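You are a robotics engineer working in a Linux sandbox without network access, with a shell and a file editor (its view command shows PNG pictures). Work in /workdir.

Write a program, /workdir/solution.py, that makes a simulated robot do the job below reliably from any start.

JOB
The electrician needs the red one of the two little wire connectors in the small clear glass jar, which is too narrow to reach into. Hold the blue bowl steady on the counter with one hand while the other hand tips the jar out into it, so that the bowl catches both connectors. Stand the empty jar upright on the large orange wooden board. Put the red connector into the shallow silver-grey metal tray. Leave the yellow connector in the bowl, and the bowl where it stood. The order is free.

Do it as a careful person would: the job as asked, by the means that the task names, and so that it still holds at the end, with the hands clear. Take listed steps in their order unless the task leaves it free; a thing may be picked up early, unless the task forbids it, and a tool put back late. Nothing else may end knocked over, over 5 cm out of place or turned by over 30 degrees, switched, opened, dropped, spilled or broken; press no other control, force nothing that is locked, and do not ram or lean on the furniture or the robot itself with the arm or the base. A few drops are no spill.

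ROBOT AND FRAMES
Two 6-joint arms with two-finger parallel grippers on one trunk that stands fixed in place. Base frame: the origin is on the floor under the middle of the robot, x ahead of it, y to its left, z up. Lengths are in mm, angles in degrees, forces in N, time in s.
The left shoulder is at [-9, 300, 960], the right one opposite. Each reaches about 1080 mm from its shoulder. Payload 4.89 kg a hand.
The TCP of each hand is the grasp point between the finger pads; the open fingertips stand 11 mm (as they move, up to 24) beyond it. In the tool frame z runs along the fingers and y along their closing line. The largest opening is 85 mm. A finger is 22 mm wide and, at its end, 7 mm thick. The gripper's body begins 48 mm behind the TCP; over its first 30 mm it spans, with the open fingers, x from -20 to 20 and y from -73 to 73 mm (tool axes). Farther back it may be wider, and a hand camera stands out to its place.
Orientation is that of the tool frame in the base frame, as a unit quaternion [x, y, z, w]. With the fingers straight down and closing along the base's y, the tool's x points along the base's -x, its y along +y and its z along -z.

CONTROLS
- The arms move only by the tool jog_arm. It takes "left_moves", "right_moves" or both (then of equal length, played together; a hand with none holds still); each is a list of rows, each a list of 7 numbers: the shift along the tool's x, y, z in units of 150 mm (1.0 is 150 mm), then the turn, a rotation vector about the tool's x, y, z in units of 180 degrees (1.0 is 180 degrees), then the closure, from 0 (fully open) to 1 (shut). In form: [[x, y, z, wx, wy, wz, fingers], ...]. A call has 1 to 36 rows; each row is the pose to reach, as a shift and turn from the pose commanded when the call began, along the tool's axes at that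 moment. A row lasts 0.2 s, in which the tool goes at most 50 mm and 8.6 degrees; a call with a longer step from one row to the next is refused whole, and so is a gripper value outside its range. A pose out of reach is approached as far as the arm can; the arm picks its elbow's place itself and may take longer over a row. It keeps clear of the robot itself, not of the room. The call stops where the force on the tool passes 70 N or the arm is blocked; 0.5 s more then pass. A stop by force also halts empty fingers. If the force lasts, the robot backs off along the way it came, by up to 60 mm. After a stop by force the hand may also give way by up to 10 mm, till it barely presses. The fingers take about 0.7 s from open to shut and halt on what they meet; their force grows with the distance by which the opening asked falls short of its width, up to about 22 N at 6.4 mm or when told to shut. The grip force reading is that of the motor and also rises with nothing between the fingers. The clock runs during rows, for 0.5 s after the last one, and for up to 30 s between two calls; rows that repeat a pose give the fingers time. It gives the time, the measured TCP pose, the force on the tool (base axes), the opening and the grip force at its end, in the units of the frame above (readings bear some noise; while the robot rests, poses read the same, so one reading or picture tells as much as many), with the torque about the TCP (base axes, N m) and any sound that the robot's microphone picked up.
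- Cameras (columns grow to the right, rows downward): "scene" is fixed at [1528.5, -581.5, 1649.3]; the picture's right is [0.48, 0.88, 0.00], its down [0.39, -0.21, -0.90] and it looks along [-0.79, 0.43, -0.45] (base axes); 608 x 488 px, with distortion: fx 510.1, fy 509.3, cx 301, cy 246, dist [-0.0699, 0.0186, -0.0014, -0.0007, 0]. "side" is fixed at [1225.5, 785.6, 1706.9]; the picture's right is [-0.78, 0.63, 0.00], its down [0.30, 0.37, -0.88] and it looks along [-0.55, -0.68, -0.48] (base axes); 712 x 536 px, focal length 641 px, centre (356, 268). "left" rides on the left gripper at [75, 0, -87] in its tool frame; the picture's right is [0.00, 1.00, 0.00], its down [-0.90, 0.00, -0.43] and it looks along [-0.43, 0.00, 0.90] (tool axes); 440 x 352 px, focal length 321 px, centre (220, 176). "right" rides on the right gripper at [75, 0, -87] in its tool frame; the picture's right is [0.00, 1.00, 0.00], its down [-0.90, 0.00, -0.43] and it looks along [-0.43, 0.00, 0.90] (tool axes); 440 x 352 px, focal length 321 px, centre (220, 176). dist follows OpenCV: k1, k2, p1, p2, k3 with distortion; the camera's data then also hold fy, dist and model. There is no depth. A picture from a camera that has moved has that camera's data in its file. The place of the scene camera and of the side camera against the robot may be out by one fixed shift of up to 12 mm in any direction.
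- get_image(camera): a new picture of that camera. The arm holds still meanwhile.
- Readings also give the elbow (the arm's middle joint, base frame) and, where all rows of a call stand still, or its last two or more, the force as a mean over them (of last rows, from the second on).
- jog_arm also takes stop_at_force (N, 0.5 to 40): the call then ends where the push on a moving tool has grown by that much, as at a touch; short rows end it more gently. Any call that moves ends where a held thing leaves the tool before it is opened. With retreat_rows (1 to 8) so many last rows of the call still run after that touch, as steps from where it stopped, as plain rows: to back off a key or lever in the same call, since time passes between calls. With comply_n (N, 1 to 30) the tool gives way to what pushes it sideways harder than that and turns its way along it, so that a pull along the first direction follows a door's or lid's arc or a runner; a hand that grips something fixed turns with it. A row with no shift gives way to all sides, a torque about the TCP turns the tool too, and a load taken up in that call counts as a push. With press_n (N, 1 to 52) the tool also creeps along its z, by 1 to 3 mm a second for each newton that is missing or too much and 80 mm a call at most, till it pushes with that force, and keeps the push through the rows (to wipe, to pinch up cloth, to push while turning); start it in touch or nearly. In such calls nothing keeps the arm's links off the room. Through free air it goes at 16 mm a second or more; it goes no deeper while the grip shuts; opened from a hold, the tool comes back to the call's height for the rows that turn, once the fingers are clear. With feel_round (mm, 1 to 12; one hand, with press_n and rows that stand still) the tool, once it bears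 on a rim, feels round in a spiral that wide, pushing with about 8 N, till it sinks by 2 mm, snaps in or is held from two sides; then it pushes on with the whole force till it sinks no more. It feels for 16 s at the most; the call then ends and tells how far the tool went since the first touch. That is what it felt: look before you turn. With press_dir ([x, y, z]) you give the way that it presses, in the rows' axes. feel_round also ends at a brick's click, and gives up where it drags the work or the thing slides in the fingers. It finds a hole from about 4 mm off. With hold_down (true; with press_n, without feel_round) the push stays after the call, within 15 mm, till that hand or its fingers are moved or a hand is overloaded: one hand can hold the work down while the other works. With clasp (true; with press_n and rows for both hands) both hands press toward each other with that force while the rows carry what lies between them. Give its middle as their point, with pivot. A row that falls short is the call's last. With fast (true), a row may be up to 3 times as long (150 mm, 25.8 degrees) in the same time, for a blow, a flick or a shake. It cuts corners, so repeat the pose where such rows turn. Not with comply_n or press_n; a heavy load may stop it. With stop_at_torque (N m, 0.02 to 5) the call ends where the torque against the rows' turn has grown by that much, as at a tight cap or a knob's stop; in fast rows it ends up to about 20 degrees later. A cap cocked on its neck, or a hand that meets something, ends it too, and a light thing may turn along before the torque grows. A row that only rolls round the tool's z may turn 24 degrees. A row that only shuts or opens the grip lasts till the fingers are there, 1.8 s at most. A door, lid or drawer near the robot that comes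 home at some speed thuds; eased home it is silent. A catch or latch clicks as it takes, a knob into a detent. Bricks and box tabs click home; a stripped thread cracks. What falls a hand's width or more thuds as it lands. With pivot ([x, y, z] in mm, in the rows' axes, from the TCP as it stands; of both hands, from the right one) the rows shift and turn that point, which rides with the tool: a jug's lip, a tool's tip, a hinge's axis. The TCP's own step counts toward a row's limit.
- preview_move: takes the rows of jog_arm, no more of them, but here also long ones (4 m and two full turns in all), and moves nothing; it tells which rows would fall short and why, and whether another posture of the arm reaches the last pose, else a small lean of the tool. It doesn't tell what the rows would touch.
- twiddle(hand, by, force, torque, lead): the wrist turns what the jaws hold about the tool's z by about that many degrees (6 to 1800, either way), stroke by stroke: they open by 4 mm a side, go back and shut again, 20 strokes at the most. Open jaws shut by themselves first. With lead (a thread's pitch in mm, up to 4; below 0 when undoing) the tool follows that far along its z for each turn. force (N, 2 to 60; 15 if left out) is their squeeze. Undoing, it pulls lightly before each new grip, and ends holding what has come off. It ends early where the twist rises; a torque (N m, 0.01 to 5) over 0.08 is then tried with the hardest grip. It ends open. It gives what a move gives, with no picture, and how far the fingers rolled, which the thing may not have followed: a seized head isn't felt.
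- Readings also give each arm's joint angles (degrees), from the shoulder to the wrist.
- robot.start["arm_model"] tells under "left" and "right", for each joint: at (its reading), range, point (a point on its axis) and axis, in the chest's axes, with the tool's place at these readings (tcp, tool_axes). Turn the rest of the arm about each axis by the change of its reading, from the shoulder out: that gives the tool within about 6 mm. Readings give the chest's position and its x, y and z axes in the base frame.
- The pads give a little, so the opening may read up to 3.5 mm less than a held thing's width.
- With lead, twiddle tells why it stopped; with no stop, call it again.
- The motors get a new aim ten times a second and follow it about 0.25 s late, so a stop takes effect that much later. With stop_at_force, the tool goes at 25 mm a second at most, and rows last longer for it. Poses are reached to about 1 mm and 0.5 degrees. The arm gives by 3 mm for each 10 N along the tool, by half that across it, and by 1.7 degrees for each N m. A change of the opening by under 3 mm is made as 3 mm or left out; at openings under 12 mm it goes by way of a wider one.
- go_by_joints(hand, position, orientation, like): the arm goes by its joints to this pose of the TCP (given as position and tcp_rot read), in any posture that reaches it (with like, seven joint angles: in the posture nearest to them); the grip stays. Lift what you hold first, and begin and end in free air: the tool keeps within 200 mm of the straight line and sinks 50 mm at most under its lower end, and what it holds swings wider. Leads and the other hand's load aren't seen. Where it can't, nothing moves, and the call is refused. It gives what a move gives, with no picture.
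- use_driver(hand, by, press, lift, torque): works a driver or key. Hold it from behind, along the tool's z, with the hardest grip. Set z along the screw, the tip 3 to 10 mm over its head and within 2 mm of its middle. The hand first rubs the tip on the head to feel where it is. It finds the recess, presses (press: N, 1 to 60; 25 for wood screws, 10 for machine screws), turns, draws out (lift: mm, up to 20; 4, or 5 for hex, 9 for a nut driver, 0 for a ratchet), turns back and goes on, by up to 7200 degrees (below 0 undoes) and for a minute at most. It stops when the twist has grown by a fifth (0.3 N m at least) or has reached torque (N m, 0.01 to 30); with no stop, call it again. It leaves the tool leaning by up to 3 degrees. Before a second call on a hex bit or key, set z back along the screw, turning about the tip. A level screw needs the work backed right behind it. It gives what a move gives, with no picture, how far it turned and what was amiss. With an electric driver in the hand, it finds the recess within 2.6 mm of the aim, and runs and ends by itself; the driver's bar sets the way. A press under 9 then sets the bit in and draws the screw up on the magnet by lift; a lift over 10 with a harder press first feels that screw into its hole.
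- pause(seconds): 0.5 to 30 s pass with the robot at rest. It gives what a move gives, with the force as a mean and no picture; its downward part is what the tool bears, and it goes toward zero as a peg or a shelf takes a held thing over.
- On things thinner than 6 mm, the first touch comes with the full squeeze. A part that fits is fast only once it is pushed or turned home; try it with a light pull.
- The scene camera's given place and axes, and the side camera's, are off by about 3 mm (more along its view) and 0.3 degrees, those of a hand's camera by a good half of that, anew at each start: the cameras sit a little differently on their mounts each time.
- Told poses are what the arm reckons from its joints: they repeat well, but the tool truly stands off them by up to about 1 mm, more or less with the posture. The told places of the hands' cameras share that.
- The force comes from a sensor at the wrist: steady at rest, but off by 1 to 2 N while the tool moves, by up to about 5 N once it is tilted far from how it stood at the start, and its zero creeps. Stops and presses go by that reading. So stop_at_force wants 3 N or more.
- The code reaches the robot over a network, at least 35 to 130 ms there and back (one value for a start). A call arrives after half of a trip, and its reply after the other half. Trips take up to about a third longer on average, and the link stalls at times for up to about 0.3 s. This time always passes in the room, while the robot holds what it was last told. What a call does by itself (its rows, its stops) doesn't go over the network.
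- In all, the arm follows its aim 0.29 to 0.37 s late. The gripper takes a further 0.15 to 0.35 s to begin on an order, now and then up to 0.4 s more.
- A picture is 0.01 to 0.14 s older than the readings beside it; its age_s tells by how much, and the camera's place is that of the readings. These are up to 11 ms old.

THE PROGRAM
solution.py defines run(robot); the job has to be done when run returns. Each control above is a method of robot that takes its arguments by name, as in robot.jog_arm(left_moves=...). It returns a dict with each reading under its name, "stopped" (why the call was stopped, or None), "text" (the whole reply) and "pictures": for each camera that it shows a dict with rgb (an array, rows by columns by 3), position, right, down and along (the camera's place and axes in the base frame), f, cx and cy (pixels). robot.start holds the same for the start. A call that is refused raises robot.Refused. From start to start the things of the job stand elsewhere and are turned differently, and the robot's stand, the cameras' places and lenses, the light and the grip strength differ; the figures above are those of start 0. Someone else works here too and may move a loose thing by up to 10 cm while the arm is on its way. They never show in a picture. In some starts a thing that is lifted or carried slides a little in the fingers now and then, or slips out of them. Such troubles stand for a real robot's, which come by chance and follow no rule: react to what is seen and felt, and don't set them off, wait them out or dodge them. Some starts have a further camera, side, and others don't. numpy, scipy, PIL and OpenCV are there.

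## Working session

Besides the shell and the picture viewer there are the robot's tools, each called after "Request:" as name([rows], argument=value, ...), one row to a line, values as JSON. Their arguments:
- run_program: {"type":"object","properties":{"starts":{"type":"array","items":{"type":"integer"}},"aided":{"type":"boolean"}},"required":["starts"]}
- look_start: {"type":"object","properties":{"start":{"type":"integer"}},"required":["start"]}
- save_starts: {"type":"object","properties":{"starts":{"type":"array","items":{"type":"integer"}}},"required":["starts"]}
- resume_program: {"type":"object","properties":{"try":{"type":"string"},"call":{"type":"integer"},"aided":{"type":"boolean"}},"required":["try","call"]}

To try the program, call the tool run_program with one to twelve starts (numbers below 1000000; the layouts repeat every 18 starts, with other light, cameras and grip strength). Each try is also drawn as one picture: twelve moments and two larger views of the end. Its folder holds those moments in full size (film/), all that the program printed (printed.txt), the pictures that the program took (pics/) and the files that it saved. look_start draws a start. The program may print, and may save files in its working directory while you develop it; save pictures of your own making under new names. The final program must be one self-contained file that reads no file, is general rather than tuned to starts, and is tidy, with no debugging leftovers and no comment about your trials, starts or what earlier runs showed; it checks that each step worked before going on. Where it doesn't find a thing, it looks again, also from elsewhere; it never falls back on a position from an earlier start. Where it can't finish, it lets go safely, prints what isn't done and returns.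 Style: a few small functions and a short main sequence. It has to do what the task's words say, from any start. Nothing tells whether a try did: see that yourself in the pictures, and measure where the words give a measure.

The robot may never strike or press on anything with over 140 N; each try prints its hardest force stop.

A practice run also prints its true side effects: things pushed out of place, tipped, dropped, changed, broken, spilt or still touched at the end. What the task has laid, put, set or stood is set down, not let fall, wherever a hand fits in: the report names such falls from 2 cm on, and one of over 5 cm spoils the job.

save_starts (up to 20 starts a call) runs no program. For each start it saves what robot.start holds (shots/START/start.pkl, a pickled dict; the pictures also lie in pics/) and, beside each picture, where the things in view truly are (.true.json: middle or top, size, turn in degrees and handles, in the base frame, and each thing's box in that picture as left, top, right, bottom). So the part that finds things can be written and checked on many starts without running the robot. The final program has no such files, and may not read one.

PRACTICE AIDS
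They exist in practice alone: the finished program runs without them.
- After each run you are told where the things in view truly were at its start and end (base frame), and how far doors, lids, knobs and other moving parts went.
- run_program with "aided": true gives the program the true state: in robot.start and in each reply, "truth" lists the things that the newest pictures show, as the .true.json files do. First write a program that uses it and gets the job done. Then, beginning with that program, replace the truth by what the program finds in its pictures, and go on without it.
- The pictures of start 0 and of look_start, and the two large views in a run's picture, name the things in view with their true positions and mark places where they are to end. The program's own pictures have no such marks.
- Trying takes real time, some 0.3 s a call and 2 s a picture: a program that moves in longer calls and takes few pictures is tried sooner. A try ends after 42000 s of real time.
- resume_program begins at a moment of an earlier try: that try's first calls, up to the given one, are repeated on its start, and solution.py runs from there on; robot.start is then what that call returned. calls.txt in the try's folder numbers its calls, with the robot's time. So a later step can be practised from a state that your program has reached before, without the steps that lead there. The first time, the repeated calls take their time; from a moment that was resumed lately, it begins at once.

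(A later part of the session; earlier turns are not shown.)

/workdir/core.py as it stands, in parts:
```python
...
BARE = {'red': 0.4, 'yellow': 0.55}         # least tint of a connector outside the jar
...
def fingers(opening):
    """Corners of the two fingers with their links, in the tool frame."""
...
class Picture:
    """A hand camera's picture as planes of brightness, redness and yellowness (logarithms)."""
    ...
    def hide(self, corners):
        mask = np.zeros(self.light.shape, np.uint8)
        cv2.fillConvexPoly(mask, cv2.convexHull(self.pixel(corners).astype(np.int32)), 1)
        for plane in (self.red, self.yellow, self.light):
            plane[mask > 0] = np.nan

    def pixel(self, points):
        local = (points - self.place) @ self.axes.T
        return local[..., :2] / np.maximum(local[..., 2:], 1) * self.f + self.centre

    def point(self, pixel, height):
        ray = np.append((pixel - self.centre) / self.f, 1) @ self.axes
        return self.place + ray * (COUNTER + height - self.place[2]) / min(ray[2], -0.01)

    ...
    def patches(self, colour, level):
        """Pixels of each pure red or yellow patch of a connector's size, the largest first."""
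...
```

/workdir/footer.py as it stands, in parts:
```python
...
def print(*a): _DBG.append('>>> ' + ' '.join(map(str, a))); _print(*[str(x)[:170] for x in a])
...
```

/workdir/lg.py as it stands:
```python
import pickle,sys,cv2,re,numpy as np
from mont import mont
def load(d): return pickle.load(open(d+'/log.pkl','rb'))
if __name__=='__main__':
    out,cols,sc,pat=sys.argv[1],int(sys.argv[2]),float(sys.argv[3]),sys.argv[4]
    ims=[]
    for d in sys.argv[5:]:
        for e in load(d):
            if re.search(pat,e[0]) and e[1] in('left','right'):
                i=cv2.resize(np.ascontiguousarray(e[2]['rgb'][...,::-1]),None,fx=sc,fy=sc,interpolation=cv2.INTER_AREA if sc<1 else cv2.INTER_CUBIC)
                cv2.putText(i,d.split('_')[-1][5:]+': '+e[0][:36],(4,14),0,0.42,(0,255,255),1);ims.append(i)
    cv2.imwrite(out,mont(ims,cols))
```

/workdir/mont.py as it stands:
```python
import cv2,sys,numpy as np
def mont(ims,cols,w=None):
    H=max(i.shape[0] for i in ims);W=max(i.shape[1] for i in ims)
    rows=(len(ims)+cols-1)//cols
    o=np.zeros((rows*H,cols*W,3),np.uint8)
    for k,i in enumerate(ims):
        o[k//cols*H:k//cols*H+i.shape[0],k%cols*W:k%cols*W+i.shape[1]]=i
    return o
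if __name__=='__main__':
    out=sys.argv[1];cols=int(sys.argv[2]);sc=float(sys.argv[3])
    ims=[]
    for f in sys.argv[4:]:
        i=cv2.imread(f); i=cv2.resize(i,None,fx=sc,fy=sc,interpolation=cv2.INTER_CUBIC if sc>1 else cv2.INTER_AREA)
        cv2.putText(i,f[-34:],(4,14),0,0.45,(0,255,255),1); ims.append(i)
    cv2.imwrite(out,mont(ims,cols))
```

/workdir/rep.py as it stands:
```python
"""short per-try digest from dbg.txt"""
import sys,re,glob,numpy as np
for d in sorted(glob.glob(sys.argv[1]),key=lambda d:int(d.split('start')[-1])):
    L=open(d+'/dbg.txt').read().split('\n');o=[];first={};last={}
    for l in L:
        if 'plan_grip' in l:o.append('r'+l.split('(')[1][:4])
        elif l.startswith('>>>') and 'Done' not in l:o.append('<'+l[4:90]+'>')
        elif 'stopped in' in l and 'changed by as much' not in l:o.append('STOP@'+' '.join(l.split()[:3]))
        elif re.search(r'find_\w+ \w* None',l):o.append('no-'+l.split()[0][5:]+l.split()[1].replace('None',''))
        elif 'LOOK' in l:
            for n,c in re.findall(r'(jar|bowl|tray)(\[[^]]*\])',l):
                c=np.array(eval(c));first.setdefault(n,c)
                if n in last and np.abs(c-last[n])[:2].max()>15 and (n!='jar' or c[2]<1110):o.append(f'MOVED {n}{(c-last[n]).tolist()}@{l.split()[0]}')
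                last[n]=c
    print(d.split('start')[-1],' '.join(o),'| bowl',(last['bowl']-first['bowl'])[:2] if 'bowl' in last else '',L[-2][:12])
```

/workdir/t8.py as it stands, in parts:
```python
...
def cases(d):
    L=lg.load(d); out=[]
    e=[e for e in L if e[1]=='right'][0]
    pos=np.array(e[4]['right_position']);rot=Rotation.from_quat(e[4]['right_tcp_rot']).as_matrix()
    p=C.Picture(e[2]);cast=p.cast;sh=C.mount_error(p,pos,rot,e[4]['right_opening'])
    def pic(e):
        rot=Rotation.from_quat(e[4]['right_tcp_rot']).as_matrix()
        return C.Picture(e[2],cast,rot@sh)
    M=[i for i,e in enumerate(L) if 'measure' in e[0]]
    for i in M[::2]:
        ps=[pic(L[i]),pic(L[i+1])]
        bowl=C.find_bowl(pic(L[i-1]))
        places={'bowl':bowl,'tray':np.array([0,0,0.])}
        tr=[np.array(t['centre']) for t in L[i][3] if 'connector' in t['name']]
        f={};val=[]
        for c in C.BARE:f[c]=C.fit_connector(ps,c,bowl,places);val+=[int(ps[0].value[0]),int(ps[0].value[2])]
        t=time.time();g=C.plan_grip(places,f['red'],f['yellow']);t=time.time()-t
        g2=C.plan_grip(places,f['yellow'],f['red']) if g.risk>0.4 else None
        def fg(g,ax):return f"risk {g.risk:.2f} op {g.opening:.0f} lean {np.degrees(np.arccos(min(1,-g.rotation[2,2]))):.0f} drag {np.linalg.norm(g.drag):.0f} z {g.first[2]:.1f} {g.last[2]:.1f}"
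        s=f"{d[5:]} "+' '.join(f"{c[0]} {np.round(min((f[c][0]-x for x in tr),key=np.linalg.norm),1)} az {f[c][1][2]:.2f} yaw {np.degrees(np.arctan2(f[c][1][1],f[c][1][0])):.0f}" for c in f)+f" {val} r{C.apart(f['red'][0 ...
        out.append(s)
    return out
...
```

Request:
run_program(starts=[47,48,49,50,51,52], aided=true)

```text
start 47: the program ran to its end; ended at 205 s after 123 calls; force stops 0; side effects: none; picture: runs/021_start47/film.png
truly, at the start (base frame, mm): cereal bowl middle [711.0, -110.0, 1094.0], turned -53.0 degrees; small jar middle [710.0, 50.0, 1103.0], turned -90.0 degrees; veneered shelf board middle [848.0, 355.0, 1084.0], turned -130.0 degrees; wire connector middle [710.0, 58.0, 1076.0], turned -90.0 degrees; drip tray middle [721.0, -641.0, 1071.0], turned 148.0 degrees; wire connector middle [710.0, 42.0, 1076.0], turned -90.0 degrees; drill bit middle [648.0, 173.0, 1063.0], turned -160.0 degrees
truly, at the end (base frame, mm): cereal bowl middle [713.0, -111.0, 1094.0], turned -55.0 degrees; small jar middle [851.0, 330.0, 1135.0], turned -52.0 degrees; veneered shelf board middle [848.0, 355.0, 1084.0], turned -130.0 degrees; wire connector middle [712.0, -641.0, 1070.0], turned -104.0 degrees; drip tray middle [721.0, -641.0, 1071.0], turned 148.0 degrees; wire connector middle [687.0, -102.0, 1077.0], turned -25.0 degrees; plywood offcut middle [846.0, 367.0, 1068.0], turned -132.0 degrees; steel pipe sleeve middle [961.0, 397.0, 1109.0], turned -90.0 degrees; drill bit middle [711.0, 125.0, 1063.0], turned -130.0 degrees; drill bit middle [648.0, 173.0, 1063.0], turned -160.0 degrees; wall plug bag middle [783.0, 585.0, 1107.0], turned -130.0 degrees; screw case middle [1030.0, -100.0, 1074.0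], turned -90.0 degrees; screw bag middle [639.0, 582.0, 1080.0], turned -125.0 degrees; bit pack middle [1000.0, -350.0, 1065.0], turned -90.0 degrees; tool belt middle [964.0, 654.0, 1122.0], turned -132.0 degrees
truly, parts that move: first bar clamp jaw slides from -44 (shut) to 130 (open) mm: 0 at the start, 0 to 0 on the way, 0 at the end
hold_bowl: the bowl is not where it was
empty_jar: the jar is not where it was
sort_connectors: test drop
Done.

start 48: the program ran to its end; ended at 210 s after 127 calls; force stops 0; side effects: none; picture: runs/021_start48/film.png
truly, at the start (base frame, mm): cereal bowl middle [748.0, 41.0, 1094.0], turned -80.0 degrees; small jar middle [710.0, 200.0, 1103.0], turned -90.0 degrees; veneered shelf board middle [848.0, 505.0, 1084.0], turned -130.0 degrees; wire connector middle [710.0, 208.0, 1076.0], turned -90.0 degrees; drip tray middle [830.0, -389.0, 1071.0], turned 122.0 degrees; wire connector middle [710.0, 192.0, 1076.0], turned -90.0 degrees
truly, at the end (base frame, mm): cereal bowl middle [748.0, 42.0, 1094.0], turned -82.0 degrees; small jar middle [904.0, 488.0, 1135.0], turned -53.0 degrees; veneered shelf board middle [848.0, 505.0, 1084.0], turned -130.0 degrees; wire connector middle [835.0, -388.0, 1070.0], turned -114.0 degrees; drip tray middle [830.0, -389.0, 1071.0], turned 122.0 degrees; wire connector middle [726.0, 36.0, 1074.0], turned 72.0 degrees; plywood offcut middle [846.0, 517.0, 1068.0], turned -132.0 degrees; steel pipe sleeve middle [961.0, 547.0, 1109.0], turned -90.0 degrees; drill bit middle [711.0, 276.0, 1063.0], turned -130.0 degrees; wall plug bag middle [783.0, 735.0, 1107.0], turned -130.0 degrees; drill bit middle [648.0, 323.0, 1063.0], turned -160.0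 degrees; screw case middle [1030.0, 50.0, 1074.0], turned -90.0 degrees; screw bag middle [639.0, 732.0, 1080.0], turned -125.0 degrees; bit pack middle [1000.0, -200.0, 1065.0], turned -90.0 degrees; tool belt middle [964.0, 804.0, 1122.0], turned -132.0 degrees; first bar clamp release middle [726.0, 853.0, 1072.0], slid to -0.0 (shut 0.0, open 5.0)
truly, parts that move: first bar clamp release slides from 0 (shut) to 5 (open) mm: -0 at the start, -0 to -0 on the way, -0 at the end
hold_bowl: the bowl is not where it was
empty_jar: the jar is not where it was
sort_connectors: test drop
Done.

start 49: the program ran to its end; ended at 194 s after 121 calls; force stops 0; side effects: none; picture: runs/021_start49/film.png
truly, at the start (base frame, mm): cereal bowl middle [778.0, -12.0, 1094.0], turned -180.0 degrees; small jar middle [710.0, 100.0, 1103.0], turned -90.0 degrees; veneered shelf board middle [848.0, 405.0, 1084.0], turned -130.0 degrees; wire connector middle [710.0, 108.0, 1076.0], turned -90.0 degrees; drip tray middle [865.0, -381.0, 1071.0], turned 66.0 degrees; wire connector middle [710.0, 92.0, 1076.0], turned -90.0 degrees; drill bit middle [648.0, 223.0, 1063.0], turned -160.0 degrees
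truly, at the end (base frame, mm): cereal bowl middle [779.0, -11.0, 1094.0], turned 179.0 degrees; small jar middle [848.0, 308.0, 1135.0], turned -57.0 degrees; veneered shelf board middle [848.0, 405.0, 1084.0], turned -130.0 degrees; wire connector middle [851.0, -377.0, 1070.0], turned 84.0 degrees; drip tray middle [865.0, -381.0, 1071.0], turned 66.0 degrees; wire connector middle [758.0, -12.0, 1074.0], turned 28.0 degrees; plywood offcut middle [846.0, 417.0, 1068.0], turned -132.0 degrees; drill bit middle [711.0, 175.0, 1063.0], turned -130.0 degrees; drill bit middle [648.0, 223.0, 1063.0], turned -160.0 degrees; steel pipe sleeve middle [961.0, 447.0, 1109.0], turned -90.0 degrees; screw case middle [1030.0, -50.0, 1074.0], turned -90.0 degrees; wall plug bag middle [783.0, 635.0, 1107.0], turned -130.0 degrees; screw bag middle [639.0, 632.0, 1080.0], turned -125.0 degrees; bit pack middle [1000.0, -300.0, 1065.0], turned -90.0 degrees
hold_bowl: the bowl is not where it was
empty_jar: the jar is not where it was
sort_connectors: test drop
Done.

start 50: the program ran to its end; ended at 249 s after 137 calls; force stops 0; side effects: none; picture: runs/021_start50/film.png
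truly, at the start (base frame, mm): cereal bowl middle [678.0, -63.0, 1094.0], turned -29.0 degrees; small jar middle [710.0, 200.0, 1103.0], turned -90.0 degrees; veneered shelf board middle [848.0, 505.0, 1084.0], turned -130.0 degrees; wire connector middle [710.0, 208.0, 1076.0], turned -90.0 degrees; drip tray middle [772.0, -410.0, 1071.0], turned -120.0 degrees; wire connector middle [710.0, 192.0, 1076.0], turned -90.0 degrees
truly, at the end (base frame, mm): cereal bowl middle [678.0, -59.0, 1094.0], turned -27.0 degrees; small jar middle [828.0, 479.0, 1135.0], turned -52.0 degrees; veneered shelf board middle [848.0, 505.0, 1084.0], turned -130.0 degrees; wire connector middle [762.0, -412.0, 1070.0], turned 88.0 degrees; drip tray middle [772.0, -410.0, 1071.0], turned -120.0 degrees; wire connector middle [683.0, -43.0, 1074.0], turned -101.0 degrees; plywood offcut middle [846.0, 517.0, 1068.0], turned -132.0 degrees; steel pipe sleeve middle [961.0, 547.0, 1109.0], turned -90.0 degrees; drill bit middle [648.0, 323.0, 1063.0], turned -160.0 degrees; drill bit middle [711.0, 275.0, 1063.0], turned -130.0 degrees; wall plug bag middle [783.0, 735.0, 1107.0], turned -130.0 degrees; screw bag middle [639.0, 732.0, 1080.0], turned -125.0 degrees; bit pack middle [1000.0, -200.0, 1065.0], turned -90.0 degrees; screw case middle [1030.0, 50.0, 1074.0], turned -90.0 degrees; first bar clamp release middle [726.0, 852.0, 1072.0], slid to -0.0 (shut 0.0, open 5.0); tool belt middle [964.0, 804.0, 1122.0], turned -132.0 degrees
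truly, parts that move: first bar clamp release slides from 0 (shut) to 5 (open) mm: -0 at the start, -0 to -0 on the way, -0 at the end
hold_bowl: the bowl is not where it was
empty_jar: the jar is not where it was
sort_connectors: test drop
Done.

start 51: the program ran to its end; ended at 277 s after 154 calls; force stops 0; side effects: none; picture: runs/021_start51/film.png
truly, at the start (base frame, mm): cereal bowl middle [769.0, -153.0, 1094.0], turned 93.0 degrees; small jar middle [710.0, 200.0, 1103.0], turned -90.0 degrees; veneered shelf board middle [848.0, 505.0, 1084.0], turned -130.0 degrees; wire connector middle [710.0, 208.0, 1076.0], turned -90.0 degrees; drip tray middle [786.0, -438.0, 1071.0], turned -94.0 degrees; wire connector middle [710.0, 192.0, 1076.0], turned -90.0 degrees
truly, at the end (base frame, mm): cereal bowl middle [769.0, -149.0, 1094.0], turned 89.0 degrees; small jar middle [831.0, 528.0, 1135.0], turned -59.0 degrees; veneered shelf board middle [848.0, 505.0, 1084.0], turned -130.0 degrees; wire connector middle [794.0, -441.0, 1070.0], turned -94.0 degrees; drip tray middle [786.0, -438.0, 1071.0], turned -94.0 degrees; wire connector middle [760.0, -147.0, 1074.0], turned -15.0 degrees; steel pipe sleeve middle [961.0, 547.0, 1109.0], turned -90.0 degrees; wall plug bag middle [783.0, 735.0, 1107.0], turned -130.0 degrees; bit pack middle [1000.0, -200.0, 1065.0], turned -90.0 degrees; drill bit middle [648.0, 323.0, 1063.0], turned -160.0 degrees; screw bag middle [639.0, 732.0, 1080.0], turned -125.0 degrees; drill bit middle [711.0, 275.0, 1063.0], turned -130.0 degrees; screw case middle [1030.0, 50.0, 1074.0], turned -90.0 degrees; tool belt middle [964.0, 804.0, 1122.0], turned -132.0 degrees; first bar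 clamp jaw middle [713.0, 891.0, 1072.0], slid to 0.0 (shut -44.0, open 130.0); bar clamp middle [714.0, 851.0, 1072.0], turned -152.0 degrees
truly, parts that move: first bar clamp jaw slides from -44 (shut) to 130 (open) mm: 0 at the start, 0 to 0 on the way, 0 at the end; far first counter drawer slides from 0 (shut) to 300 (open) mm: 0 at the start, 0 to 0 on the way, 0 at the end; fourth inner runner rail slides from 0 (shut) to 170 (open) mm: 0 at the start, 0 to 0 on the way, 0 at the end
hold_bowl: the bowl is not where it was
empty_jar: the jar is not where it was
sort_connectors: test drop
Done.

start 52: the program ran to its end; ended at 305 s after 171 calls; force stops 0; side effects: none; picture: runs/021_start52/film.png
truly, at the start (base frame, mm): cereal bowl middle [802.0, 28.0, 1094.0], turned -12.0 degrees; small jar middle [710.0, 200.0, 1103.0], turned -90.0 degrees; veneered shelf board middle [848.0, 505.0, 1084.0], turned -130.0 degrees; wire connector middle [710.0, 208.0, 1076.0], turned -90.0 degrees; drip tray middle [700.0, -425.0, 1071.0], turned 120.0 degrees; wire connector middle [710.0, 192.0, 1076.0], turned -90.0 degrees
truly, at the end (base frame, mm): cereal bowl middle [802.0, 34.0, 1094.0], turned -16.0 degrees; small jar middle [853.0, 506.0, 1135.0], turned -52.0 degrees; veneered shelf board middle [848.0, 505.0, 1084.0], turned -130.0 degrees; wire connector middle [701.0, -426.0, 1070.0], turned 104.0 degrees; drip tray middle [700.0, -425.0, 1071.0], turned 120.0 degrees; wire connector middle [792.0, 46.0, 1074.0], turned -62.0 degrees; plywood offcut middle [846.0, 517.0, 1068.0], turned -132.0 degrees; steel pipe sleeve middle [961.0, 547.0, 1109.0], turned -90.0 degrees; wall plug bag middle [783.0,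 735.0, 1107.0], turned -130.0 degrees; drill bit middle [711.0, 275.0, 1063.0], turned -130.0 degrees; drill bit middle [648.0, 323.0, 1063.0], turned -160.0 degrees; screw case middle [1030.0, 50.0, 1074.0], turned -90.0 degrees; screw bag middle [639.0, 732.0, 1080.0], turned -125.0 degrees; bit pack middle [1000.0, -200.0, 1065.0], turned -90.0 degrees; first bar clamp release middle [726.0, 852.0, 1072.0], slid to -0.0 (shut 0.0, open 5.0); tool belt middle [964.0, 804.0, 1122.0], turned -132.0 degrees
truly, parts that move: first bar clamp release slides from 0 (shut) to 5 (open) mm: -0 at the start, -0 to -0 on the way, -0 at the end; first bar clamp jaw slides from -44 (shut) to 130 (open) mm: 0 at the start, 0 to 0 on the way, 0 at the end
hold_bowl: the bowl is not where it was
empty_jar: the jar is not where it was
sort_connectors: test drop
Done.
```

```bash
cd /workdir && python rep.py 'runs/021_*'; grep -n 'find_board\|stand_jar' runs/021_start49/dbg.txt | cut -c1-170; python lg.py v/a.png 4 0.8 'board|stand_jar|survey' runs/021_start49
```

```text
47 no-tray <fake after bowl [-26. -33.]> <hold_bowl: the bowl is not where it was> <fake before jar [-22.  65.]> <fake after jar [54.  6.]> <empty_jar: the jar is not where it was> <fake before board [-62.  17.]> r0.23 <fake before tray [-12. -48.]> <fake drop [ 718. -432.]> <sort_connectors: test drop> no-connectorred r0.03 | bowl [ 2 -1] >>> Done.
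48 no-board no-bowl no-bowl no-bowl <fake after bowl [-10.  39.]> <hold_bowl: the bowl is not where it was> <fake before jar [ 37. -29.]> <fake after jar [54. 83.]> <empty_jar: the jar is not where it was> <fake before board [81. 15.]> r0.52 r0.51 <fake before tray [57. 11.]> <fake drop [ 780. -120.]> <sort_connectors: test drop> no-connectorred r0.03 | bowl [0 1] >>> Done.
49 <fake after bowl [58. 69.]> no-bowl <hold_bowl: the bowl is not where it was> <fake before jar [  4. -70.]> <fake after jar [-64.   2.]> <empty_jar: the jar is not where it was> <fake before board [ 45. -61.]> r0.61 r0.61 <fake before tray [-30.  38.]> <fake drop [ 815. -167.]> <sort_connectors: test drop> r0.15 | bowl [1 1] >>> Done.
50 no-board <fake after bowl [ -4. -44.]> <hold_bowl: the bowl is not where it was> <fake before jar [44.  1.]> <fake after jar [48. 29.]> <empty_jar: the jar is not where it was> <fake before board [-84. -37.]> r1.09 r0.27 r0.70 r0.54 r0.40 <fake before tray [-73.  40.]> <fake drop [ 732. -268.]> <sort_connectors: test drop> r0.03 | bowl [0 4] >>> Done.
51 no-board <fake after bowl [-26.  62.]> <hold_bowl: the bowl is not where it was> <fake before jar [ 10. -85.]> <fake after jar [  2. -64.]> <empty_jar: the jar is not where it was> <fake before board [-54.  67.]> r0.86 r0.25 r0.26 r0.93 r0.57 r0.06 r0.72 <fake before tray [-61.  43.]> <fake drop [ 775. -264.]> <sort_connectors: test drop> no-connectorred r0.03 | bowl [0 4] >>> Done.
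52 no-board no-bowl no-bowl no-bowl <fake after bowl [-12. -41.]> <hold_bowl: the bowl is not where it was> <fake before jar [ 44. -58.]> <fake after jar [ -7. -44.]> <empty_jar: the jar is not where it was> <fake before board [-27.  34.]> r5.71 r0.55 r1.17 r1.13 r0.73 r0.36 r0.78 <fake before tray [22. 72.]> <fake drop [ 762. -143.]> <sort_connectors: test drop> no-connectorred r0.05 no-connectoryellow no-connectoryellow no-connectoryellow no-connectoryellow | bowl [0 6] >>> Done.
10:   find_board  [780.04,301.83] val  0.0s
13:   find_board  [824.05,334.47] val  0.0s
84:55 t75.6 practice/stand_jar/locate l n7 [698.3, 141.4, 1378.9] op42.2 F[0.0, -0.2, -2.5]  
86:   find_board  [846.17,308.16] val  0.0s
87:57 t78.1 practice/stand_jar l n9 [845.7, 307.7, 1181.7] op42.2 F[-1.3, 1.2, -3.7]  
88:58 t82.3 practice/stand_jar l n25 [845.9, 307.4, 1142.5] op42.2 F[-1.3, 0.5, -1.8] stopped in row 18 (left hand): the force on the tool changed by as much as was asked
89:59 t84.2 practice/stand_jar l n2 [845.8, 307.4, 1142.5] op85.1 F[-1.5, 0.5, -2.1]  
90:60 t86.3 practice/stand_jar l n7 [781.5, 317.5, 1188.6] op85.1 F[-1.4, 0.8, -2.6]  
91:61 t88.4 practice/stand_jar l n7 [785.2, 316.4, 1270.2] op85.1 F[0.2, -0.2, -0.5]  
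```

View /workdir/v/a.png

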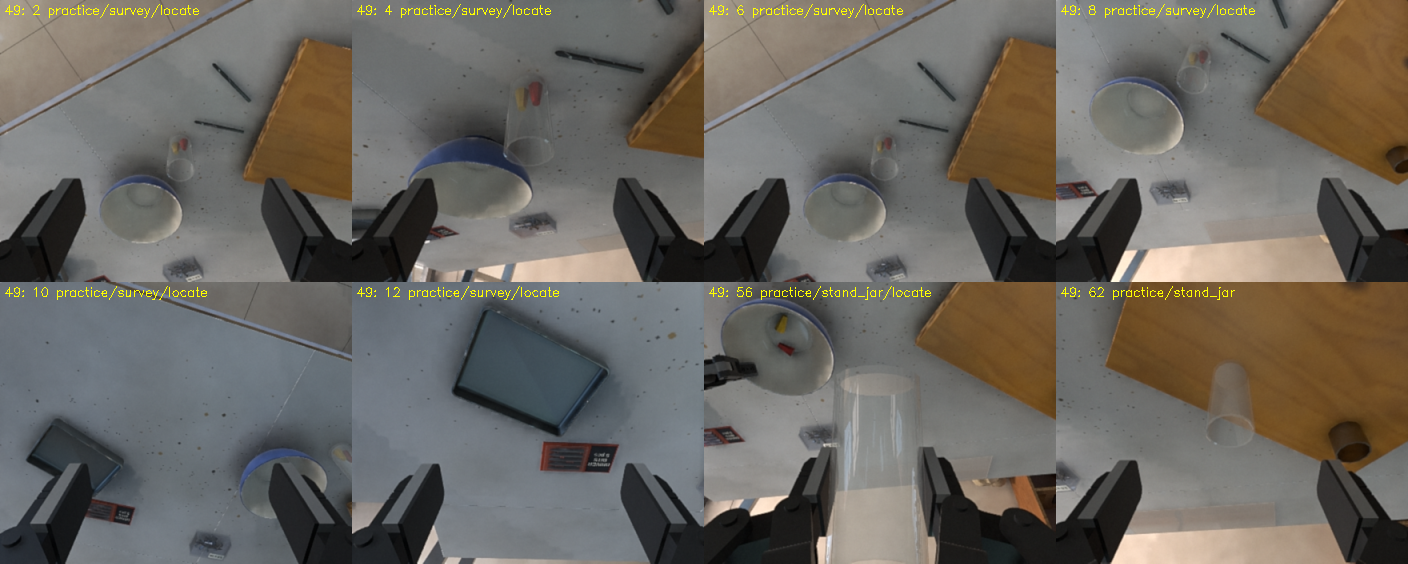

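```bash
cd /workdir && sed -n '/release_bowl/,$p' runs/021_start52/dbg.txt | grep -v '^[0-9]* t.*\(locate\|measure_conn\)' | cut -c1-190 | sed 's/practice\/sort_connectors\/deliver\///' | head -150; python lg.py v/a.png 6 0.6 'sort_conn' runs/021_start52
```

```text
67 t98.6 practice/release_bowl r n2 [820.3, -42.2, 1128.8] op35.5 F[-2.3, -0.1, -0.1]  
68 t100.6 practice/release_bowl r n6 [822.9, -52.1, 1187.3] op35.5 F[-2.3, 0.2, 0.0]  
70 LOOK right bowl[806, 30, 1094]t0 jar[853, 506, 1135]t0 connector[814, 8, 1074]t99 tray[700, -425, 1071]t0 connector[802, 25, 1074]t99
   find_connector red [811.94,7.58] val  0.0s
72 LOOK right bowl[806, 30, 1094]t0 jar[853, 506, 1135]t0 connector[814, 8, 1074]t99 tray[700, -425, 1071]t0 connector[802, 25, 1074]t99
   find_bowl  [806.53,31.22] val  0.2s
74 LOOK right bowl[806, 30, 1094]t0 jar[853, 506, 1135]t0 connector[814, 8, 1074]t99 tray[700, -425, 1071]t0 connector[802, 25, 1074]t99
76 LOOK right bowl[806, 30, 1094]t0 jar[853, 506, 1135]t0 connector[814, 8, 1074]t99 tray[700, -425, 1071]t0 connector[802, 25, 1074]t99
   fit_connector red ([814.06,9.71,1073.9],[0.79,0.6,-0.15]) val  0.1s
   fit_connector yellow ([802.07,25.22,1073.9],[-0.95,0.28,-0.15]) val  0.1s
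   plan_grip  (5.71,[0.24,0.14,-0.96],24.55,[804.45,6.01,1101.6],[-7.62,4.63,-0.],[798.07,11.36,1096.58]) val  0.4s
   plan_grip  (0.55,[0.28,0.,-0.96],22.38,[809.02,11.19,1098.39],[-5.52,6.93,-0.],[803.92,18.11,1096.94]) val  0.3s
   plan_grip  (1.17,[-0.,0.41,-0.91],35.56,[803.53,25.08,1093.95],[-0.,-0.,-0.],[803.53,25.12,1093.86]) val  0.4s
77 t114.7 make_room/pick r n2 [771.1, 29.5, 1180.1] op35.5 F[-1.5, -0.3, 0.5]  
78 t119.8 make_room/pick r n22 [803.7, -1.4, 1153.5] op35.5 F[-2.9, -0.4, -0.2]  
79 t122.7 make_room/pick r n11 [803.3, 18.4, 1108.7] op35.5 F[-2.3, -0.1, 1.3]  
80 t126.6 make_room/pick/feel_down r n15 [803.3, 26.4, 1092.6] op35.5 F[-1.9, -0.4, 1.3] stopped in row 15 (right hand): the force on the tool changed by as 
81 t127.7 make_room/pick/feel_down r n2 [803.1, 26.4, 1093.6] op35.5 F[-1.6, -0.1, 0.4]  
82 t129.2 make_room/pick r n2 [803.1, 26.4, 1093.7] op26.2 F[-1.6, -0.1, 0.0]  
83 t131.2 make_room/pick r n6 [803.3, -4.5, 1162.1] op26.2 F[-2.0, 0.8, -0.6]  
84 t134.3 make_room/put r n12 [794.6, 40.9, 1118.9] op26.2 F[-1.2, -0.1, 0.5]  
85 t138.2 make_room/put r n20 [794.9, 40.6, 1094.2] op26.2 F[0.0, -0.4, 1.2] stopped in row 17 (right hand): the force on the tool changed by as much as was 
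86 t139.7 make_room/put r n2 [795.1, 40.5, 1094.3] op36.5 F[-1.1, -0.7, 0.3]  
87 t141.6 make_room/put r n6 [794.4, 41.6, 1165.3] op36.8 F[-1.4, -0.5, 0.0]  
89 LOOK right bowl[802, 34, 1094]t0 jar[853, 506, 1135]t0 connector[813, 10, 1074]t99 tray[700, -425, 1071]t0 connector[791, 44, 1074]t99
   find_bowl  [803.33,35.01] val  0.2s
91 LOOK right bowl[802, 34, 1094]t0 jar[853, 506, 1135]t0 connector[813, 10, 1074]t99 tray[700, -425, 1071]t0 connector[791, 44, 1074]t99
93 LOOK right bowl[802, 34, 1094]t0 jar[853, 506, 1135]t0 connector[813, 10, 1074]t99 tray[700, -425, 1071]t0 connector[791, 44, 1074]t99
   fit_connector red ([813.58,10.74,1073.89],[0.92,0.36,-0.15]) val  0.1s
   fit_connector yellow ([790.91,44.08,1073.89],[-0.33,0.93,-0.15]) val  0.1s
   plan_grip  (1.13,[0.28,0.,-0.96],20.86,[807.4,13.74,1099.83],[-4.29,7.81,-0.],[804.06,21.55,1096.49]) val  0.4s
   plan_grip  (0.73,[0.28,0.,-0.96],20.86,[807.4,13.74,1099.83],[-4.29,7.81,-0.],[804.06,21.55,1096.49]) val  0.3s
   plan_grip  (0.36,[-0.,0.41,-0.91],26.37,[792.04,37.76,1096.13],[-0.,-0.,-0.],[792.04,37.76,1096.11]) val  0.5s
94 t154.7 make_room/pick r n2 [774.5, 36.3, 1181.4] op26.9 F[-0.5, -0.1, 0.9]  
95 t160.0 make_room/pick r n23 [791.7, 10.8, 1155.3] op26.9 F[-2.5, -0.3, 0.3]  
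96 t162.9 make_room/pick r n11 [792.2, 31.2, 1111.2] op26.9 F[-3.0, -0.3, 0.6]  
97 t166.6 make_room/pick/feel_down r n15 [792.4, 39.3, 1094.5] op26.9 F[-1.4, 0.5, 1.6] stopped in row 15 (right hand): the force on the tool changed by as m
98 t167.7 make_room/pick/feel_down r n2 [792.1, 39.3, 1095.6] op26.9 F[-2.2, 0.3, 0.2]  
99 t169.5 make_room/pick r n2 [792.1, 39.3, 1095.7] op14.4 F[-1.8, 0.8, 1.2]  
100 t171.4 make_room/pick r n6 [792.5, 8.2, 1164.0] op14.4 F[-1.8, 0.3, -0.3]  
101 t174.7 make_room/put r n13 [790.3, 44.5, 1119.1] op14.4 F[-1.1, 0.3, 0.4]  
102 t178.5 make_room/put r n20 [790.2, 44.3, 1096.3] op14.1 F[-1.4, 0.1, 0.4] stopped in row 16 (right hand): the force on the tool changed by as much as was
103 t180.0 make_room/put r n2 [790.2, 44.3, 1096.6] op24.3 F[-1.8, 0.9, 0.6]  
104 t181.9 make_room/put r n6 [790.1, 44.1, 1165.7] op24.3 F[-1.2, -0.4, -0.4]  
106 LOOK right bowl[802, 34, 1094]t0 jar[853, 506, 1135]t0 connector[813, 9, 1074]t99 tray[700, -425, 1071]t0 connector[792, 46, 1074]t99
   find_bowl  [803.87,35.26] val  0.2s
108 LOOK right bowl[802, 34, 1094]t0 jar[853, 506, 1135]t0 connector[813, 9, 1074]t99 tray[700, -425, 1071]t0 connector[792, 46, 1074]t99
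110 LOOK right bowl[802, 34, 1094]t0 jar[853, 506, 1135]t0 connector[813, 9, 1074]t99 tray[700, -425, 1071]t0 connector[792, 46, 1074]t99
   fit_connector red ([813.23,10.49,1073.89],[0.92,0.35,-0.15]) val  0.1s
   fit_connector yellow ([792.75,46.86,1073.89],[0.82,0.54,-0.15]) val  0.1s
   plan_grip  (0.78,[0.28,0.,-0.96],20.84,[806.95,13.58,1100.03],[-4.29,7.81,-0.],[803.67,21.39,1096.49]) val  0.4s
111 t194.7 pick r n2 [768.2, 32.7, 1180.3] op20.5 F[-2.0, -0.1, -0.3]  
112 t198.4 pick r n15 [789.1, 13.4, 1162.5] op20.5 F[-0.6, 0.0, 0.4]  
113 t201.3 pick r n11 [802.9, 13.4, 1115.3] op20.5 F[-0.8, -0.1, 0.5]  
114 t205.0 pick/feel_down r n15 [807.1, 13.9, 1098.5] op20.5 F[0.4, 0.9, 2.3]  
115 t206.2 pick/feel_down r n2 [807.1, 13.9, 1098.5] op20.5 F[-0.2, 0.2, 1.2]  
116 t208.1 pick r n6 [802.6, 21.4, 1098.2] op20.5 F[-0.4, 0.3, 0.7]  
117 t209.8 pick/feel_down r n5 [804.3, 21.4, 1095.5] op20.5 F[-0.7, -0.7, 1.8] stopped in row 5 (right hand): the force on the tool changed by as much as was
118 t211.0 pick/feel_down r n2 [804.1, 21.7, 1096.1] op20.5 F[-0.9, -0.6, 0.7]  
119 t212.5 pick r n2 [804.1, 21.7, 1096.2] op15.7 F[-0.8, -0.1, 1.1]  
120 t214.6 pick r n7 [782.9, 21.7, 1167.6] op15.7 F[0.1, -0.5, -0.1]  
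>>> fake before tray [22. 72.]
122 LOOK right bowl[802, 34, 1094]t0 jar[853, 506, 1135]t0 connector[715, -355, 1249]t114 tray[700, -425, 1071]t0 connector[792, 46, 1074]t99
   find_tray  [696.64,-421.58,121.] val  0.7s
124 LOOK right bowl[802, 34, 1094]t0 jar[853, 506, 1135]t0 connector[693, -423, 1247]t114 tray[700, -425, 1071]t0 connector[792, 46, 1074]t99
   find_tray  [696.74,-424.98,121.] val  0.7s
>>> fake drop [ 762. -143.]
125 t222.9 practice/sort_connectors/deliver r n9 [763.5, -143.3, 1149.2] op15.7 F[-0.1, 0.1, 0.0]  
126 t224.6 practice/sort_connectors/deliver r n2 [763.5, -143.4, 1149.3] op40.0 F[-0.3, 0.4, 0.1]  
127 t227.2 practice/sort_connectors/deliver r n6 [763.5, -143.4, 1149.3] op0.0 F[-0.1, 0.4, -0.3]  
>>> sort_connectors: test drop
128 t228.9 practice/let_go r n5 [763.5, -143.4, 1149.3] op0.0 F[0.0, 0.0, -0.1]  
129 t230.6 practice/let_go r n2 [763.5, -143.4, 1149.3] op22.1 F[-0.5, 0.1, -0.1]  
130 t232.9 practice/let_go r n7 [761.5, -143.7, 1222.5] op22.1 F[-0.2, 0.3, 0.3]  
132 LOOK right bowl[802, 34, 1094]t0 jar[853, 506, 1135]t0 connector[728, -113, 1066]t99 tray[700, -425, 1071]t0 connector[792, 46, 1074]t99
   find_connector red None val  0.0s
134 LOOK right bowl[802, 34, 1094]t0 jar[853, 506, 1135]t0 connector[728, -113, 1066]t99 tray[700, -425, 1071]t0 connector[792, 46, 1074]t99
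   find_connector red [723.31,-116.88] val  0.0s
136 LOOK right bowl[802, 34, 1094]t0 jar[853, 506, 1135]t0 connector[728, -113, 1066]t99 tray[700, -425, 1071]t0 connector[792, 46, 1074]t99
   find_connector red [725.31,-113.48] val  0.0s
138 LOOK right bowl[802, 34, 1094]t0 jar[853, 506, 1135]t0 connector[728, -113, 1066]t99 tray[700, -425, 1071]t0 connector[792, 46, 1074]t99
140 LOOK right bowl[802, 34, 1094]t0 jar[853, 506, 1135]t0 connector[728, -113, 1066]t99 tray[700, -425, 1071]t0 connector[792, 46, 1074]t99
   fit_connector red ([728.31,-113.13,1065.89],[0.64,-0.76,-0.15]) val  0.1s
   fit_connector yellow None val  0.0s
   plan_grip  (0.05,[0.,-0.,-1.],26.55,[724.82,-108.26,1084.05],[0.,0.,0.],[724.82,-108.26,1084.]) val  1.0s
141 t251.5 pick r n2 [721.8, -96.6, 1184.7] op26.9 F[-0.5, 0.6, 0.5]  
142 t257.0 pick r n24 [725.0, -108.0, 1148.2] op26.9 F[-0.1, -0.4, 0.9]  
143 t259.9 pick r n11 [724.7, -108.2, 1100.2] op26.9 F[-0.1, 0.5, 1.1]  
144 t263.8 pick/feel_down r n15 [724.9, -108.5, 1083.6] op26.9 F[0.2, 0.4, 0.6] stopped in row 15 (right hand): the force on the tool changed by as much as w
145 t264.9 pick/feel_down r n2 [724.9, -108.9, 1084.4] op26.9 F[0.1, 0.5, 0.5]  
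146 t266.4 pick r n2 [724.9, -108.8, 1084.4] op15.7 F[-0.5, 0.0, 0.5]  
147 t268.6 pick r n7 [724.9, -108.6, 1159.1] op15.7 F[-0.3, 0.0, -0.5]  
149 LOOK right bowl[802, 34, 1094]t0 jar[853, 506, 1135]t0 connector[698, -426, 1253]t99 tray[700, -425, 1071]t0 connector[792, 46, 1074]t99
   find_tray  [696.27,-424.86,121.] val  0.7s
150 t274.2 put r n7 [696.2, -425.3, 1116.4] op15.7 F[-0.2, -0.1, 0.3]  
151 t278.4 put r n20 [696.1, -425.1, 1088.5] op15.7 F[-0.3, 0.4, 1.5] stopped in row 19 (right hand): the force on the tool changed by as much as was asked; 
152 t280.0 put r n2 [696.1, -425.1, 1088.5] op25.9 F[0.0, 0.4, 0.6]  
153 t281.9 put r n6 [696.0, -424.6, 1163.4] op25.9 F[-0.5, 0.5, -0.4]  
155 LOOK right bowl[802, 34, 1094]t0 jar[853, 506, 1135]t0 connector[701, -426, 1070]t99 tray[700, -425, 1071]t0 connector[792, 46, 1074]t99
   find_tray  [696.05,-424.68,121.] val  0.7s
157 LOOK right bowl[802, 34, 1094]t0 jar[853, 506, 1135]t0 connector[701, -426, 1070]t99 tray[700, -425, 1071]t0 connector[792, 46, 1074]t99
   find_connector red [698.31,-426.45] val  0.0s
159 LOOK right bowl[802, 34, 1094]t0 jar[853, 506, 1135]t0 connector[701, -426, 1070]t99 tray[700, -425, 1071]t0 connector[792, 46, 1074]t99
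   find_connector yellow [836.61,333.97] val  0.0s
161 LOOK right bowl[802, 34, 1094]t0 jar[853, 506, 1135]t0 connector[701, -426, 1070]t99 tray[700, -425, 1071]t0 connector[792, 46, 1074]t99
   find_connector yellow None val  0.0s
163 LOOK right bowl[802, 34, 1094]t0 jar[853, 506, 1135]t0 connector[701, -426, 1070]t99 tray[700, -425, 1071]t0 connector[792, 46, 1074]t99
   find_connector yellow None val  0.0s
165 LOOK right bowl[802, 34, 1094]t0 jar[853, 506, 1135]t0 connector[701, -426, 1070]t99 tray[700, -425, 1071]t0 connector[792, 46, 1074]t99
   find_connector yellow None val  0.0s
167 LOOK right bowl[802, 34, 1094]t0 jar[853, 506, 1135]t0 connector[701, -426, 1070]t99 tray[700, -425, 1071]t0 connector[792, 46, 1074]t99
   find_connector yellow None val  0.0s
169 LOOK right bowl[802, 34, 1094]t0 jar[853, 506, 1135]t0 connector[701, -426, 1070]t99 tray[700, -425, 1071]t0 connector[792, 46, 1074]t99
   find_connector yellow [791.26,44.6] val  0.0s
171 LOOK right bowl[802, 34, 1094]t0 jar[853, 506, 1135]t0 connector[701, -426, 1070]t99 tray[700, -425, 1071]t0 connector[792, 46, 1074]t99
   find_connector yellow [790.01,45.22] val  0.0s
>>> Done.
```

View /workdir/v/a.png

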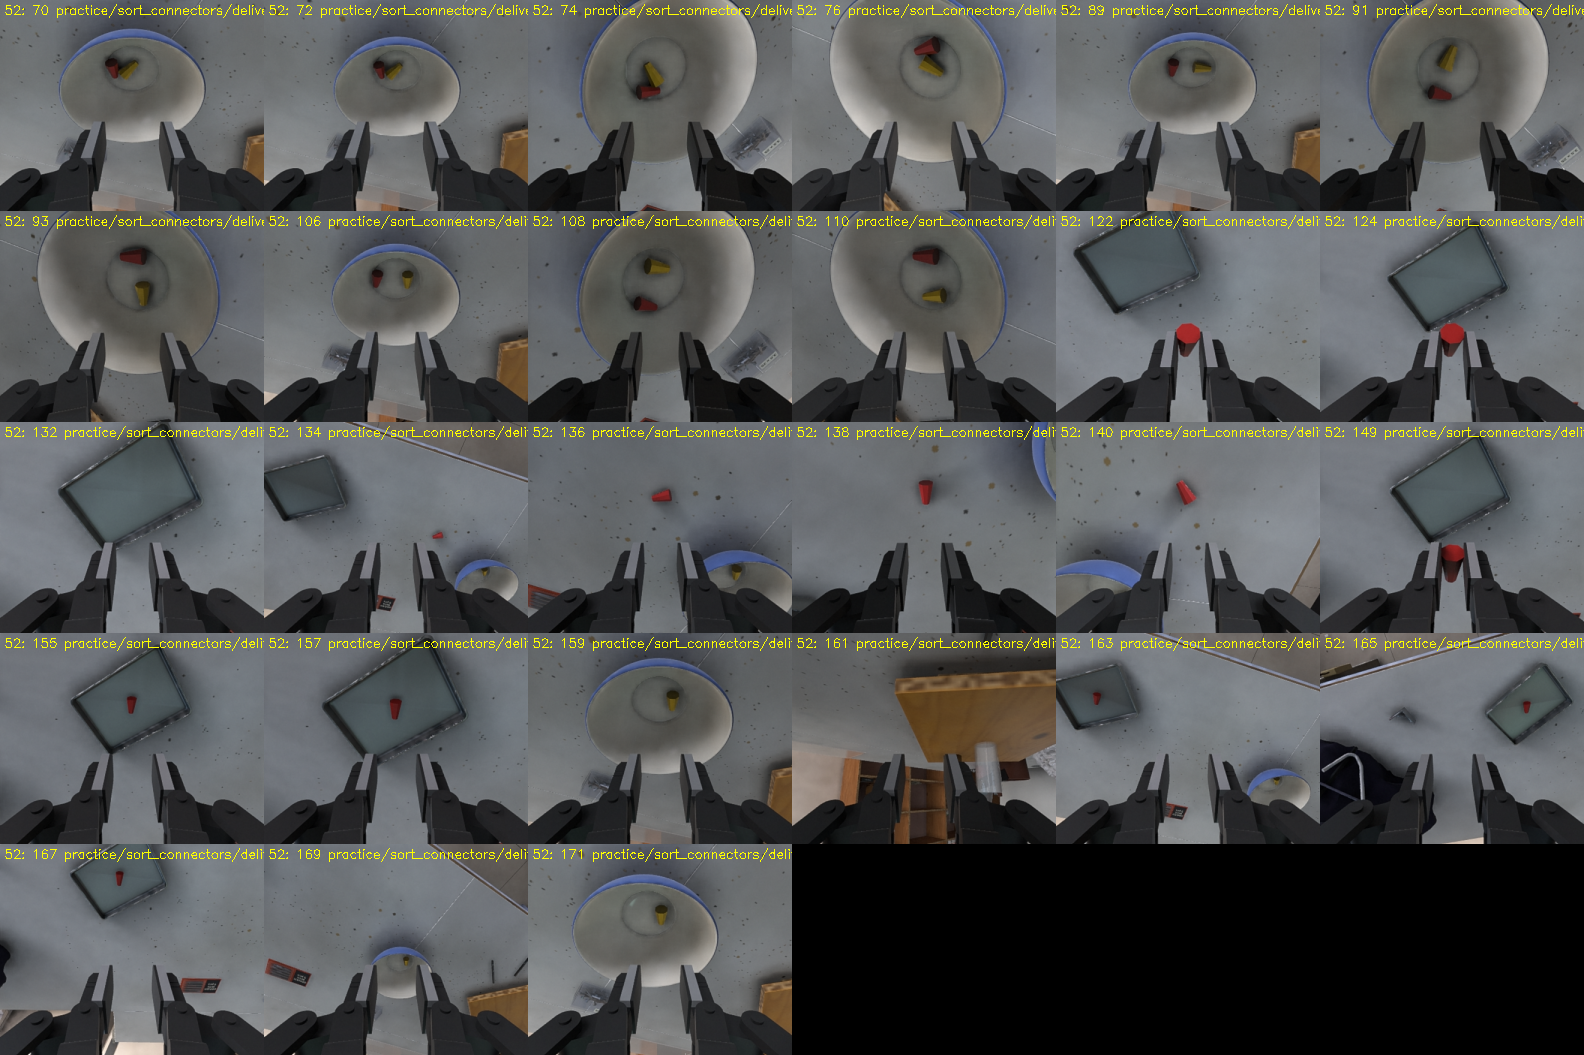

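```bash
cd /workdir && cat > pst.py <<'E'
import glob,pickle,numpy as np,cv2,sys
from core import *
rows=[]
for d in sorted(glob.glob('runs/*/log.pkl')):
    if int(d[5:8])<9: continue
    try: L=pickle.load(open(d,'rb'))
    except Exception: continue
    cam=None
    for name,c,data,truth,rd in L:
        if c!='right' or not truth: continue
        pos=np.array(rd['right_position']);rot=Rotation.from_quat(rd['right_tcp_rot']).as_matrix();op=rd['right_opening']
        if cam is None: cam=Picture(data).cast
        p=Picture(data,cam)
        for f in fingers(op): p.hide(pos+f@rot.T)
        cons=[np.array(t['centre']) for t in truth if t['name'].endswith('connector')]
        blind=ndimage.binary_dilation(np.isnan(p.light),iterations=2,border_value=1)
        for col in BARE:
            for q in p.patches(col,BARE[col]):
                px=q.mean(0); true=any(np.linalg.norm(p.pixel(c)-px)<14*321/np.linalg.norm(c-p.place)+6 for c in cons)
                ix=(q[:,1],q[:,0]); sc=(p.point(px,14)-p.place)@p.axes[2]/p.f
                rows.append((d[5:-8],name,col,true,blind[ix].mean(),np.median(p.red[ix]),np.median(p.yellow[ix]),len(q)*sc*sc,px.round(),p.point(px,14)[:2].round()))
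pickle.dump(rows,open('pst.pkl','wb'))
for col in BARE:
  for true in (True,False):
    R=[r for r in rows if r[2]==col and r[3]==true]
    if not R: print(col,true,0);continue
    a=np.array([r[4:8] for r in R]);ratio=a[:,1]/a[:,2] if col=='yellow' else a[:,2]/a[:,1]
    print(col,true,len(R),'cut',(a[:,0]>0).sum(),'ratio',np.percentile(ratio,[0,1,10,50,90,99,100]).round(2),'own',np.percentile(a[:,2 if col=='yellow' else 1],[0,1,10,50,90,100]).round(2),'area',np.percentile(a[:,3],[0,1,10,50,90,100]).round())
F=[r for r in rows if not r[3] and r[4]==0]
print(len(F))
for r in F[:60]: print(r[0],r[1][:40],r[2],np.round(r[5:8],2),r[8],r[9])
E
python pst.py
```

```text
red True 479 cut 3 ratio [-0.02 -0.    0.02  0.07  0.1   0.14  0.18] own [0.5  0.59 0.82 0.92 1.11 1.27] area [  66.  148.  243.  269.  294. 1229.]
red False 40 cut 31 ratio [0.11 0.12 0.18 0.23 0.26 0.27 0.27] own [0.44 0.44 0.46 0.53 0.6  0.62] area [ 54.  56.  63. 108. 193. 600.]
yellow True 432 cut 6 ratio [0.13 0.13 0.15 0.18 0.2  0.23 0.25] own [0.75 0.8  0.97 1.08 1.22 1.36] area [ 78. 139. 230. 253. 281. 307.]
yellow False 30 cut 28 ratio [0.56 0.56 0.57 0.59 0.77 0.79 0.79] own [0.55 0.55 0.56 0.57 0.59 0.64] area [ 56.  58.  68. 212. 429. 802.]
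11
009_start18 15 hold_bowl/locate yellow [ 0.32  0.56 56.45] [428. 266.] [794. 155.]
009_start23 10 locate red [ 0.46  0.08 64.8 ] [114. 225.] [ 859. -346.]
009_start24 10 locate red [4.5000e-01 1.1000e-01 1.1432e+02] [106. 288.] [1002. -345.]
009_start4 12 locate red [ 0.44  0.08 58.33] [214. 293.] [ 959. -160.]
010_start23 10 practice/locate red [ 0.47  0.09 69.84] [115. 225.] [ 860. -347.]
011_start30 17 hold_bowl/locate red [ 0.46  0.09 61.23] [212. 292.] [ 959. -163.]
011_start37 10 survey/locate red [ 0.45  0.1  95.04] [106. 286.] [ 996. -342.]
013_start37 10 survey/locate red [4.8000e-01 1.1000e-01 1.6537e+02] [106. 286.] [ 993. -343.]
013_start41 10 survey/locate red [4.500e-01 5.000e-02 6.245e+01] [111. 226.] [ 861. -351.]
021_start47 21 practice/hold_bowl yellow [  0.45   0.56 285.78] [430. 267.] [2046.  877.]
021_start49 100 practice/sort_connectors/deliver/mea red [6.2000e-01 1.5000e-01 3.0162e+02] [212. 303.] [ 998. -280.]
```

```bash
cd /workdir && python - <<'E'
import pickle,numpy as np
rows=pickle.load(open('pst.pkl','rb'))
print('low true red');
for r in rows:
    if r[2]=='red' and r[3] and (r[5]<0.65 or r[6]/r[5]>0.14 or r[7]<150): print(r[0],r[1][:44],round(r[4],2),np.round(r[5:8],2).tolist(),r[8])
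print('false red passing purity 0.19')
for r in rows:
    if r[2]=='red' and not r[3] and r[6]/r[5]<0.19: print(r[0],r[1][:44],round(r[4],2),np.round(r[5:8],2).tolist(),r[8])
print('false red in sorting')
for r in rows:
    if r[2]=='red' and not r[3] and 'sort' in r[1]: print(r[0],r[1][:64],round(r[4],2),np.round(r[5:8],2).tolist(),r[8])
E
```

```text
low true red
010_start23 119 practice/locate 0.0 [0.58, 0.1, 155.93] [194. 121.]
010_start23 123 practice/measure_connectors 0.0 [0.89, 0.07, 68.84] [213.  91.]
010_start23 144 practice/measure_connectors 0.0 [0.58, 0.08, 142.26] [187. 120.]
010_start23 158 practice/locate 0.0 [0.6, 0.08, 153.54] [195. 124.]
010_start23 162 practice/measure_connectors 0.0 [0.89, 0.07, 66.01] [211.  93.]
010_start23 183 practice/measure_connectors 0.0 [0.55, 0.08, 134.66] [188. 115.]
010_start23 197 practice/locate 0.0 [0.64, 0.08, 170.54] [240. 138.]
010_start23 199 practice/measure_connectors 0.0 [0.57, 0.07, 107.96] [248. 102.]
013_start34 91 sort_connectors/deliver/locate 0.0 [0.66, 0.1, 256.92] [240. 112.]
013_start34 123 sort_connectors/deliver/locate 0.0 [0.5, 0.06, 149.31] [214. 252.]
021_start52 70 practice/sort_connectors/deliver/locate 0.0 [0.72, 0.12, 262.64] [188. 113.]
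021_start52 72 practice/sort_connectors/deliver/locate 0.0 [0.7, 0.1, 247.53] [193. 115.]
021_start52 89 practice/sort_connectors/deliver/locate 0.0 [0.65, 0.09, 237.38] [195. 111.]
false red passing purity 0.19
009_start23 10 locate 0.0 [0.46, 0.08, 64.8] [114. 225.]
009_start4 12 locate 0.0 [0.44, 0.08, 58.33] [214. 293.]
010_start23 10 practice/locate 0.0 [0.47, 0.09, 69.84] [115. 225.]
011_start35 10 survey/locate 0.11 [0.47, 0.07, 107.2] [111. 226.]
013_start41 10 survey/locate 0.0 [0.45, 0.05, 62.45] [111. 226.]
021_start49 100 practice/sort_connectors/deliver/measure 0.17 [0.49, 0.06, 54.05] [191. 346.]
false red in sorting
011_start31 109 sort_connectors/deliver/locate 0.12 [0.54, 0.13, 116.61] [327. 219.]
011_start32 83 sort_connectors/deliver/locate 0.19 [0.55, 0.12, 81.45] [420. 274.]
011_start32 89 sort_connectors/deliver/locate 0.23 [0.56, 0.12, 75.53] [422. 272.]
011_start34 58 sort_connectors/deliver/measure_connectors 0.3 [0.59, 0.15, 104.8] [200. 348.]
013_start34 59 sort_connectors/deliver/measure_connectors 0.21 [0.58, 0.15, 147.93] [204. 347.]
013_start34 80 sort_connectors/deliver/measure_connectors 0.31 [0.6, 0.16, 90.47] [204. 348.]
013_start34 95 sort_connectors/deliver/measure_connectors 0.25 [0.58, 0.14, 131.64] [204. 347.]
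013_start34 112 sort_connectors/deliver/measure_connectors 0.41 [0.6, 0.16, 83.45] [199. 349.]
014_start37 48 practice/sort_connectors/deliver/locate 0.04 [0.59, 0.15, 599.93] [249. 230.]
021_start49 94 practice/sort_connectors/deliver/locate 0.09 [0.57, 0.11, 124.2] [329. 221.]
021_start49 100 practice/sort_connectors/deliver/measure_connectors 0.0 [0.62, 0.15, 301.62] [212. 303.]
021_start49 100 practice/sort_connectors/deliver/measure_connectors 0.17 [0.49, 0.06, 54.05] [191. 346.]
021_start49 119 practice/sort_connectors/deliver/locate 0.11 [0.57, 0.11, 116.35] [329. 220.]
021_start50 127 practice/sort_connectors/deliver/locate 0.23 [0.51, 0.11, 62.76] [420. 273.]
021_start52 74 practice/sort_connectors/deliver/measure_connectors 0.23 [0.58, 0.15, 136.36] [206. 347.]
021_start52 108 practice/sort_connectors/deliver/measure_connectors 0.36 [0.61, 0.15, 94.16] [199. 349.]
```

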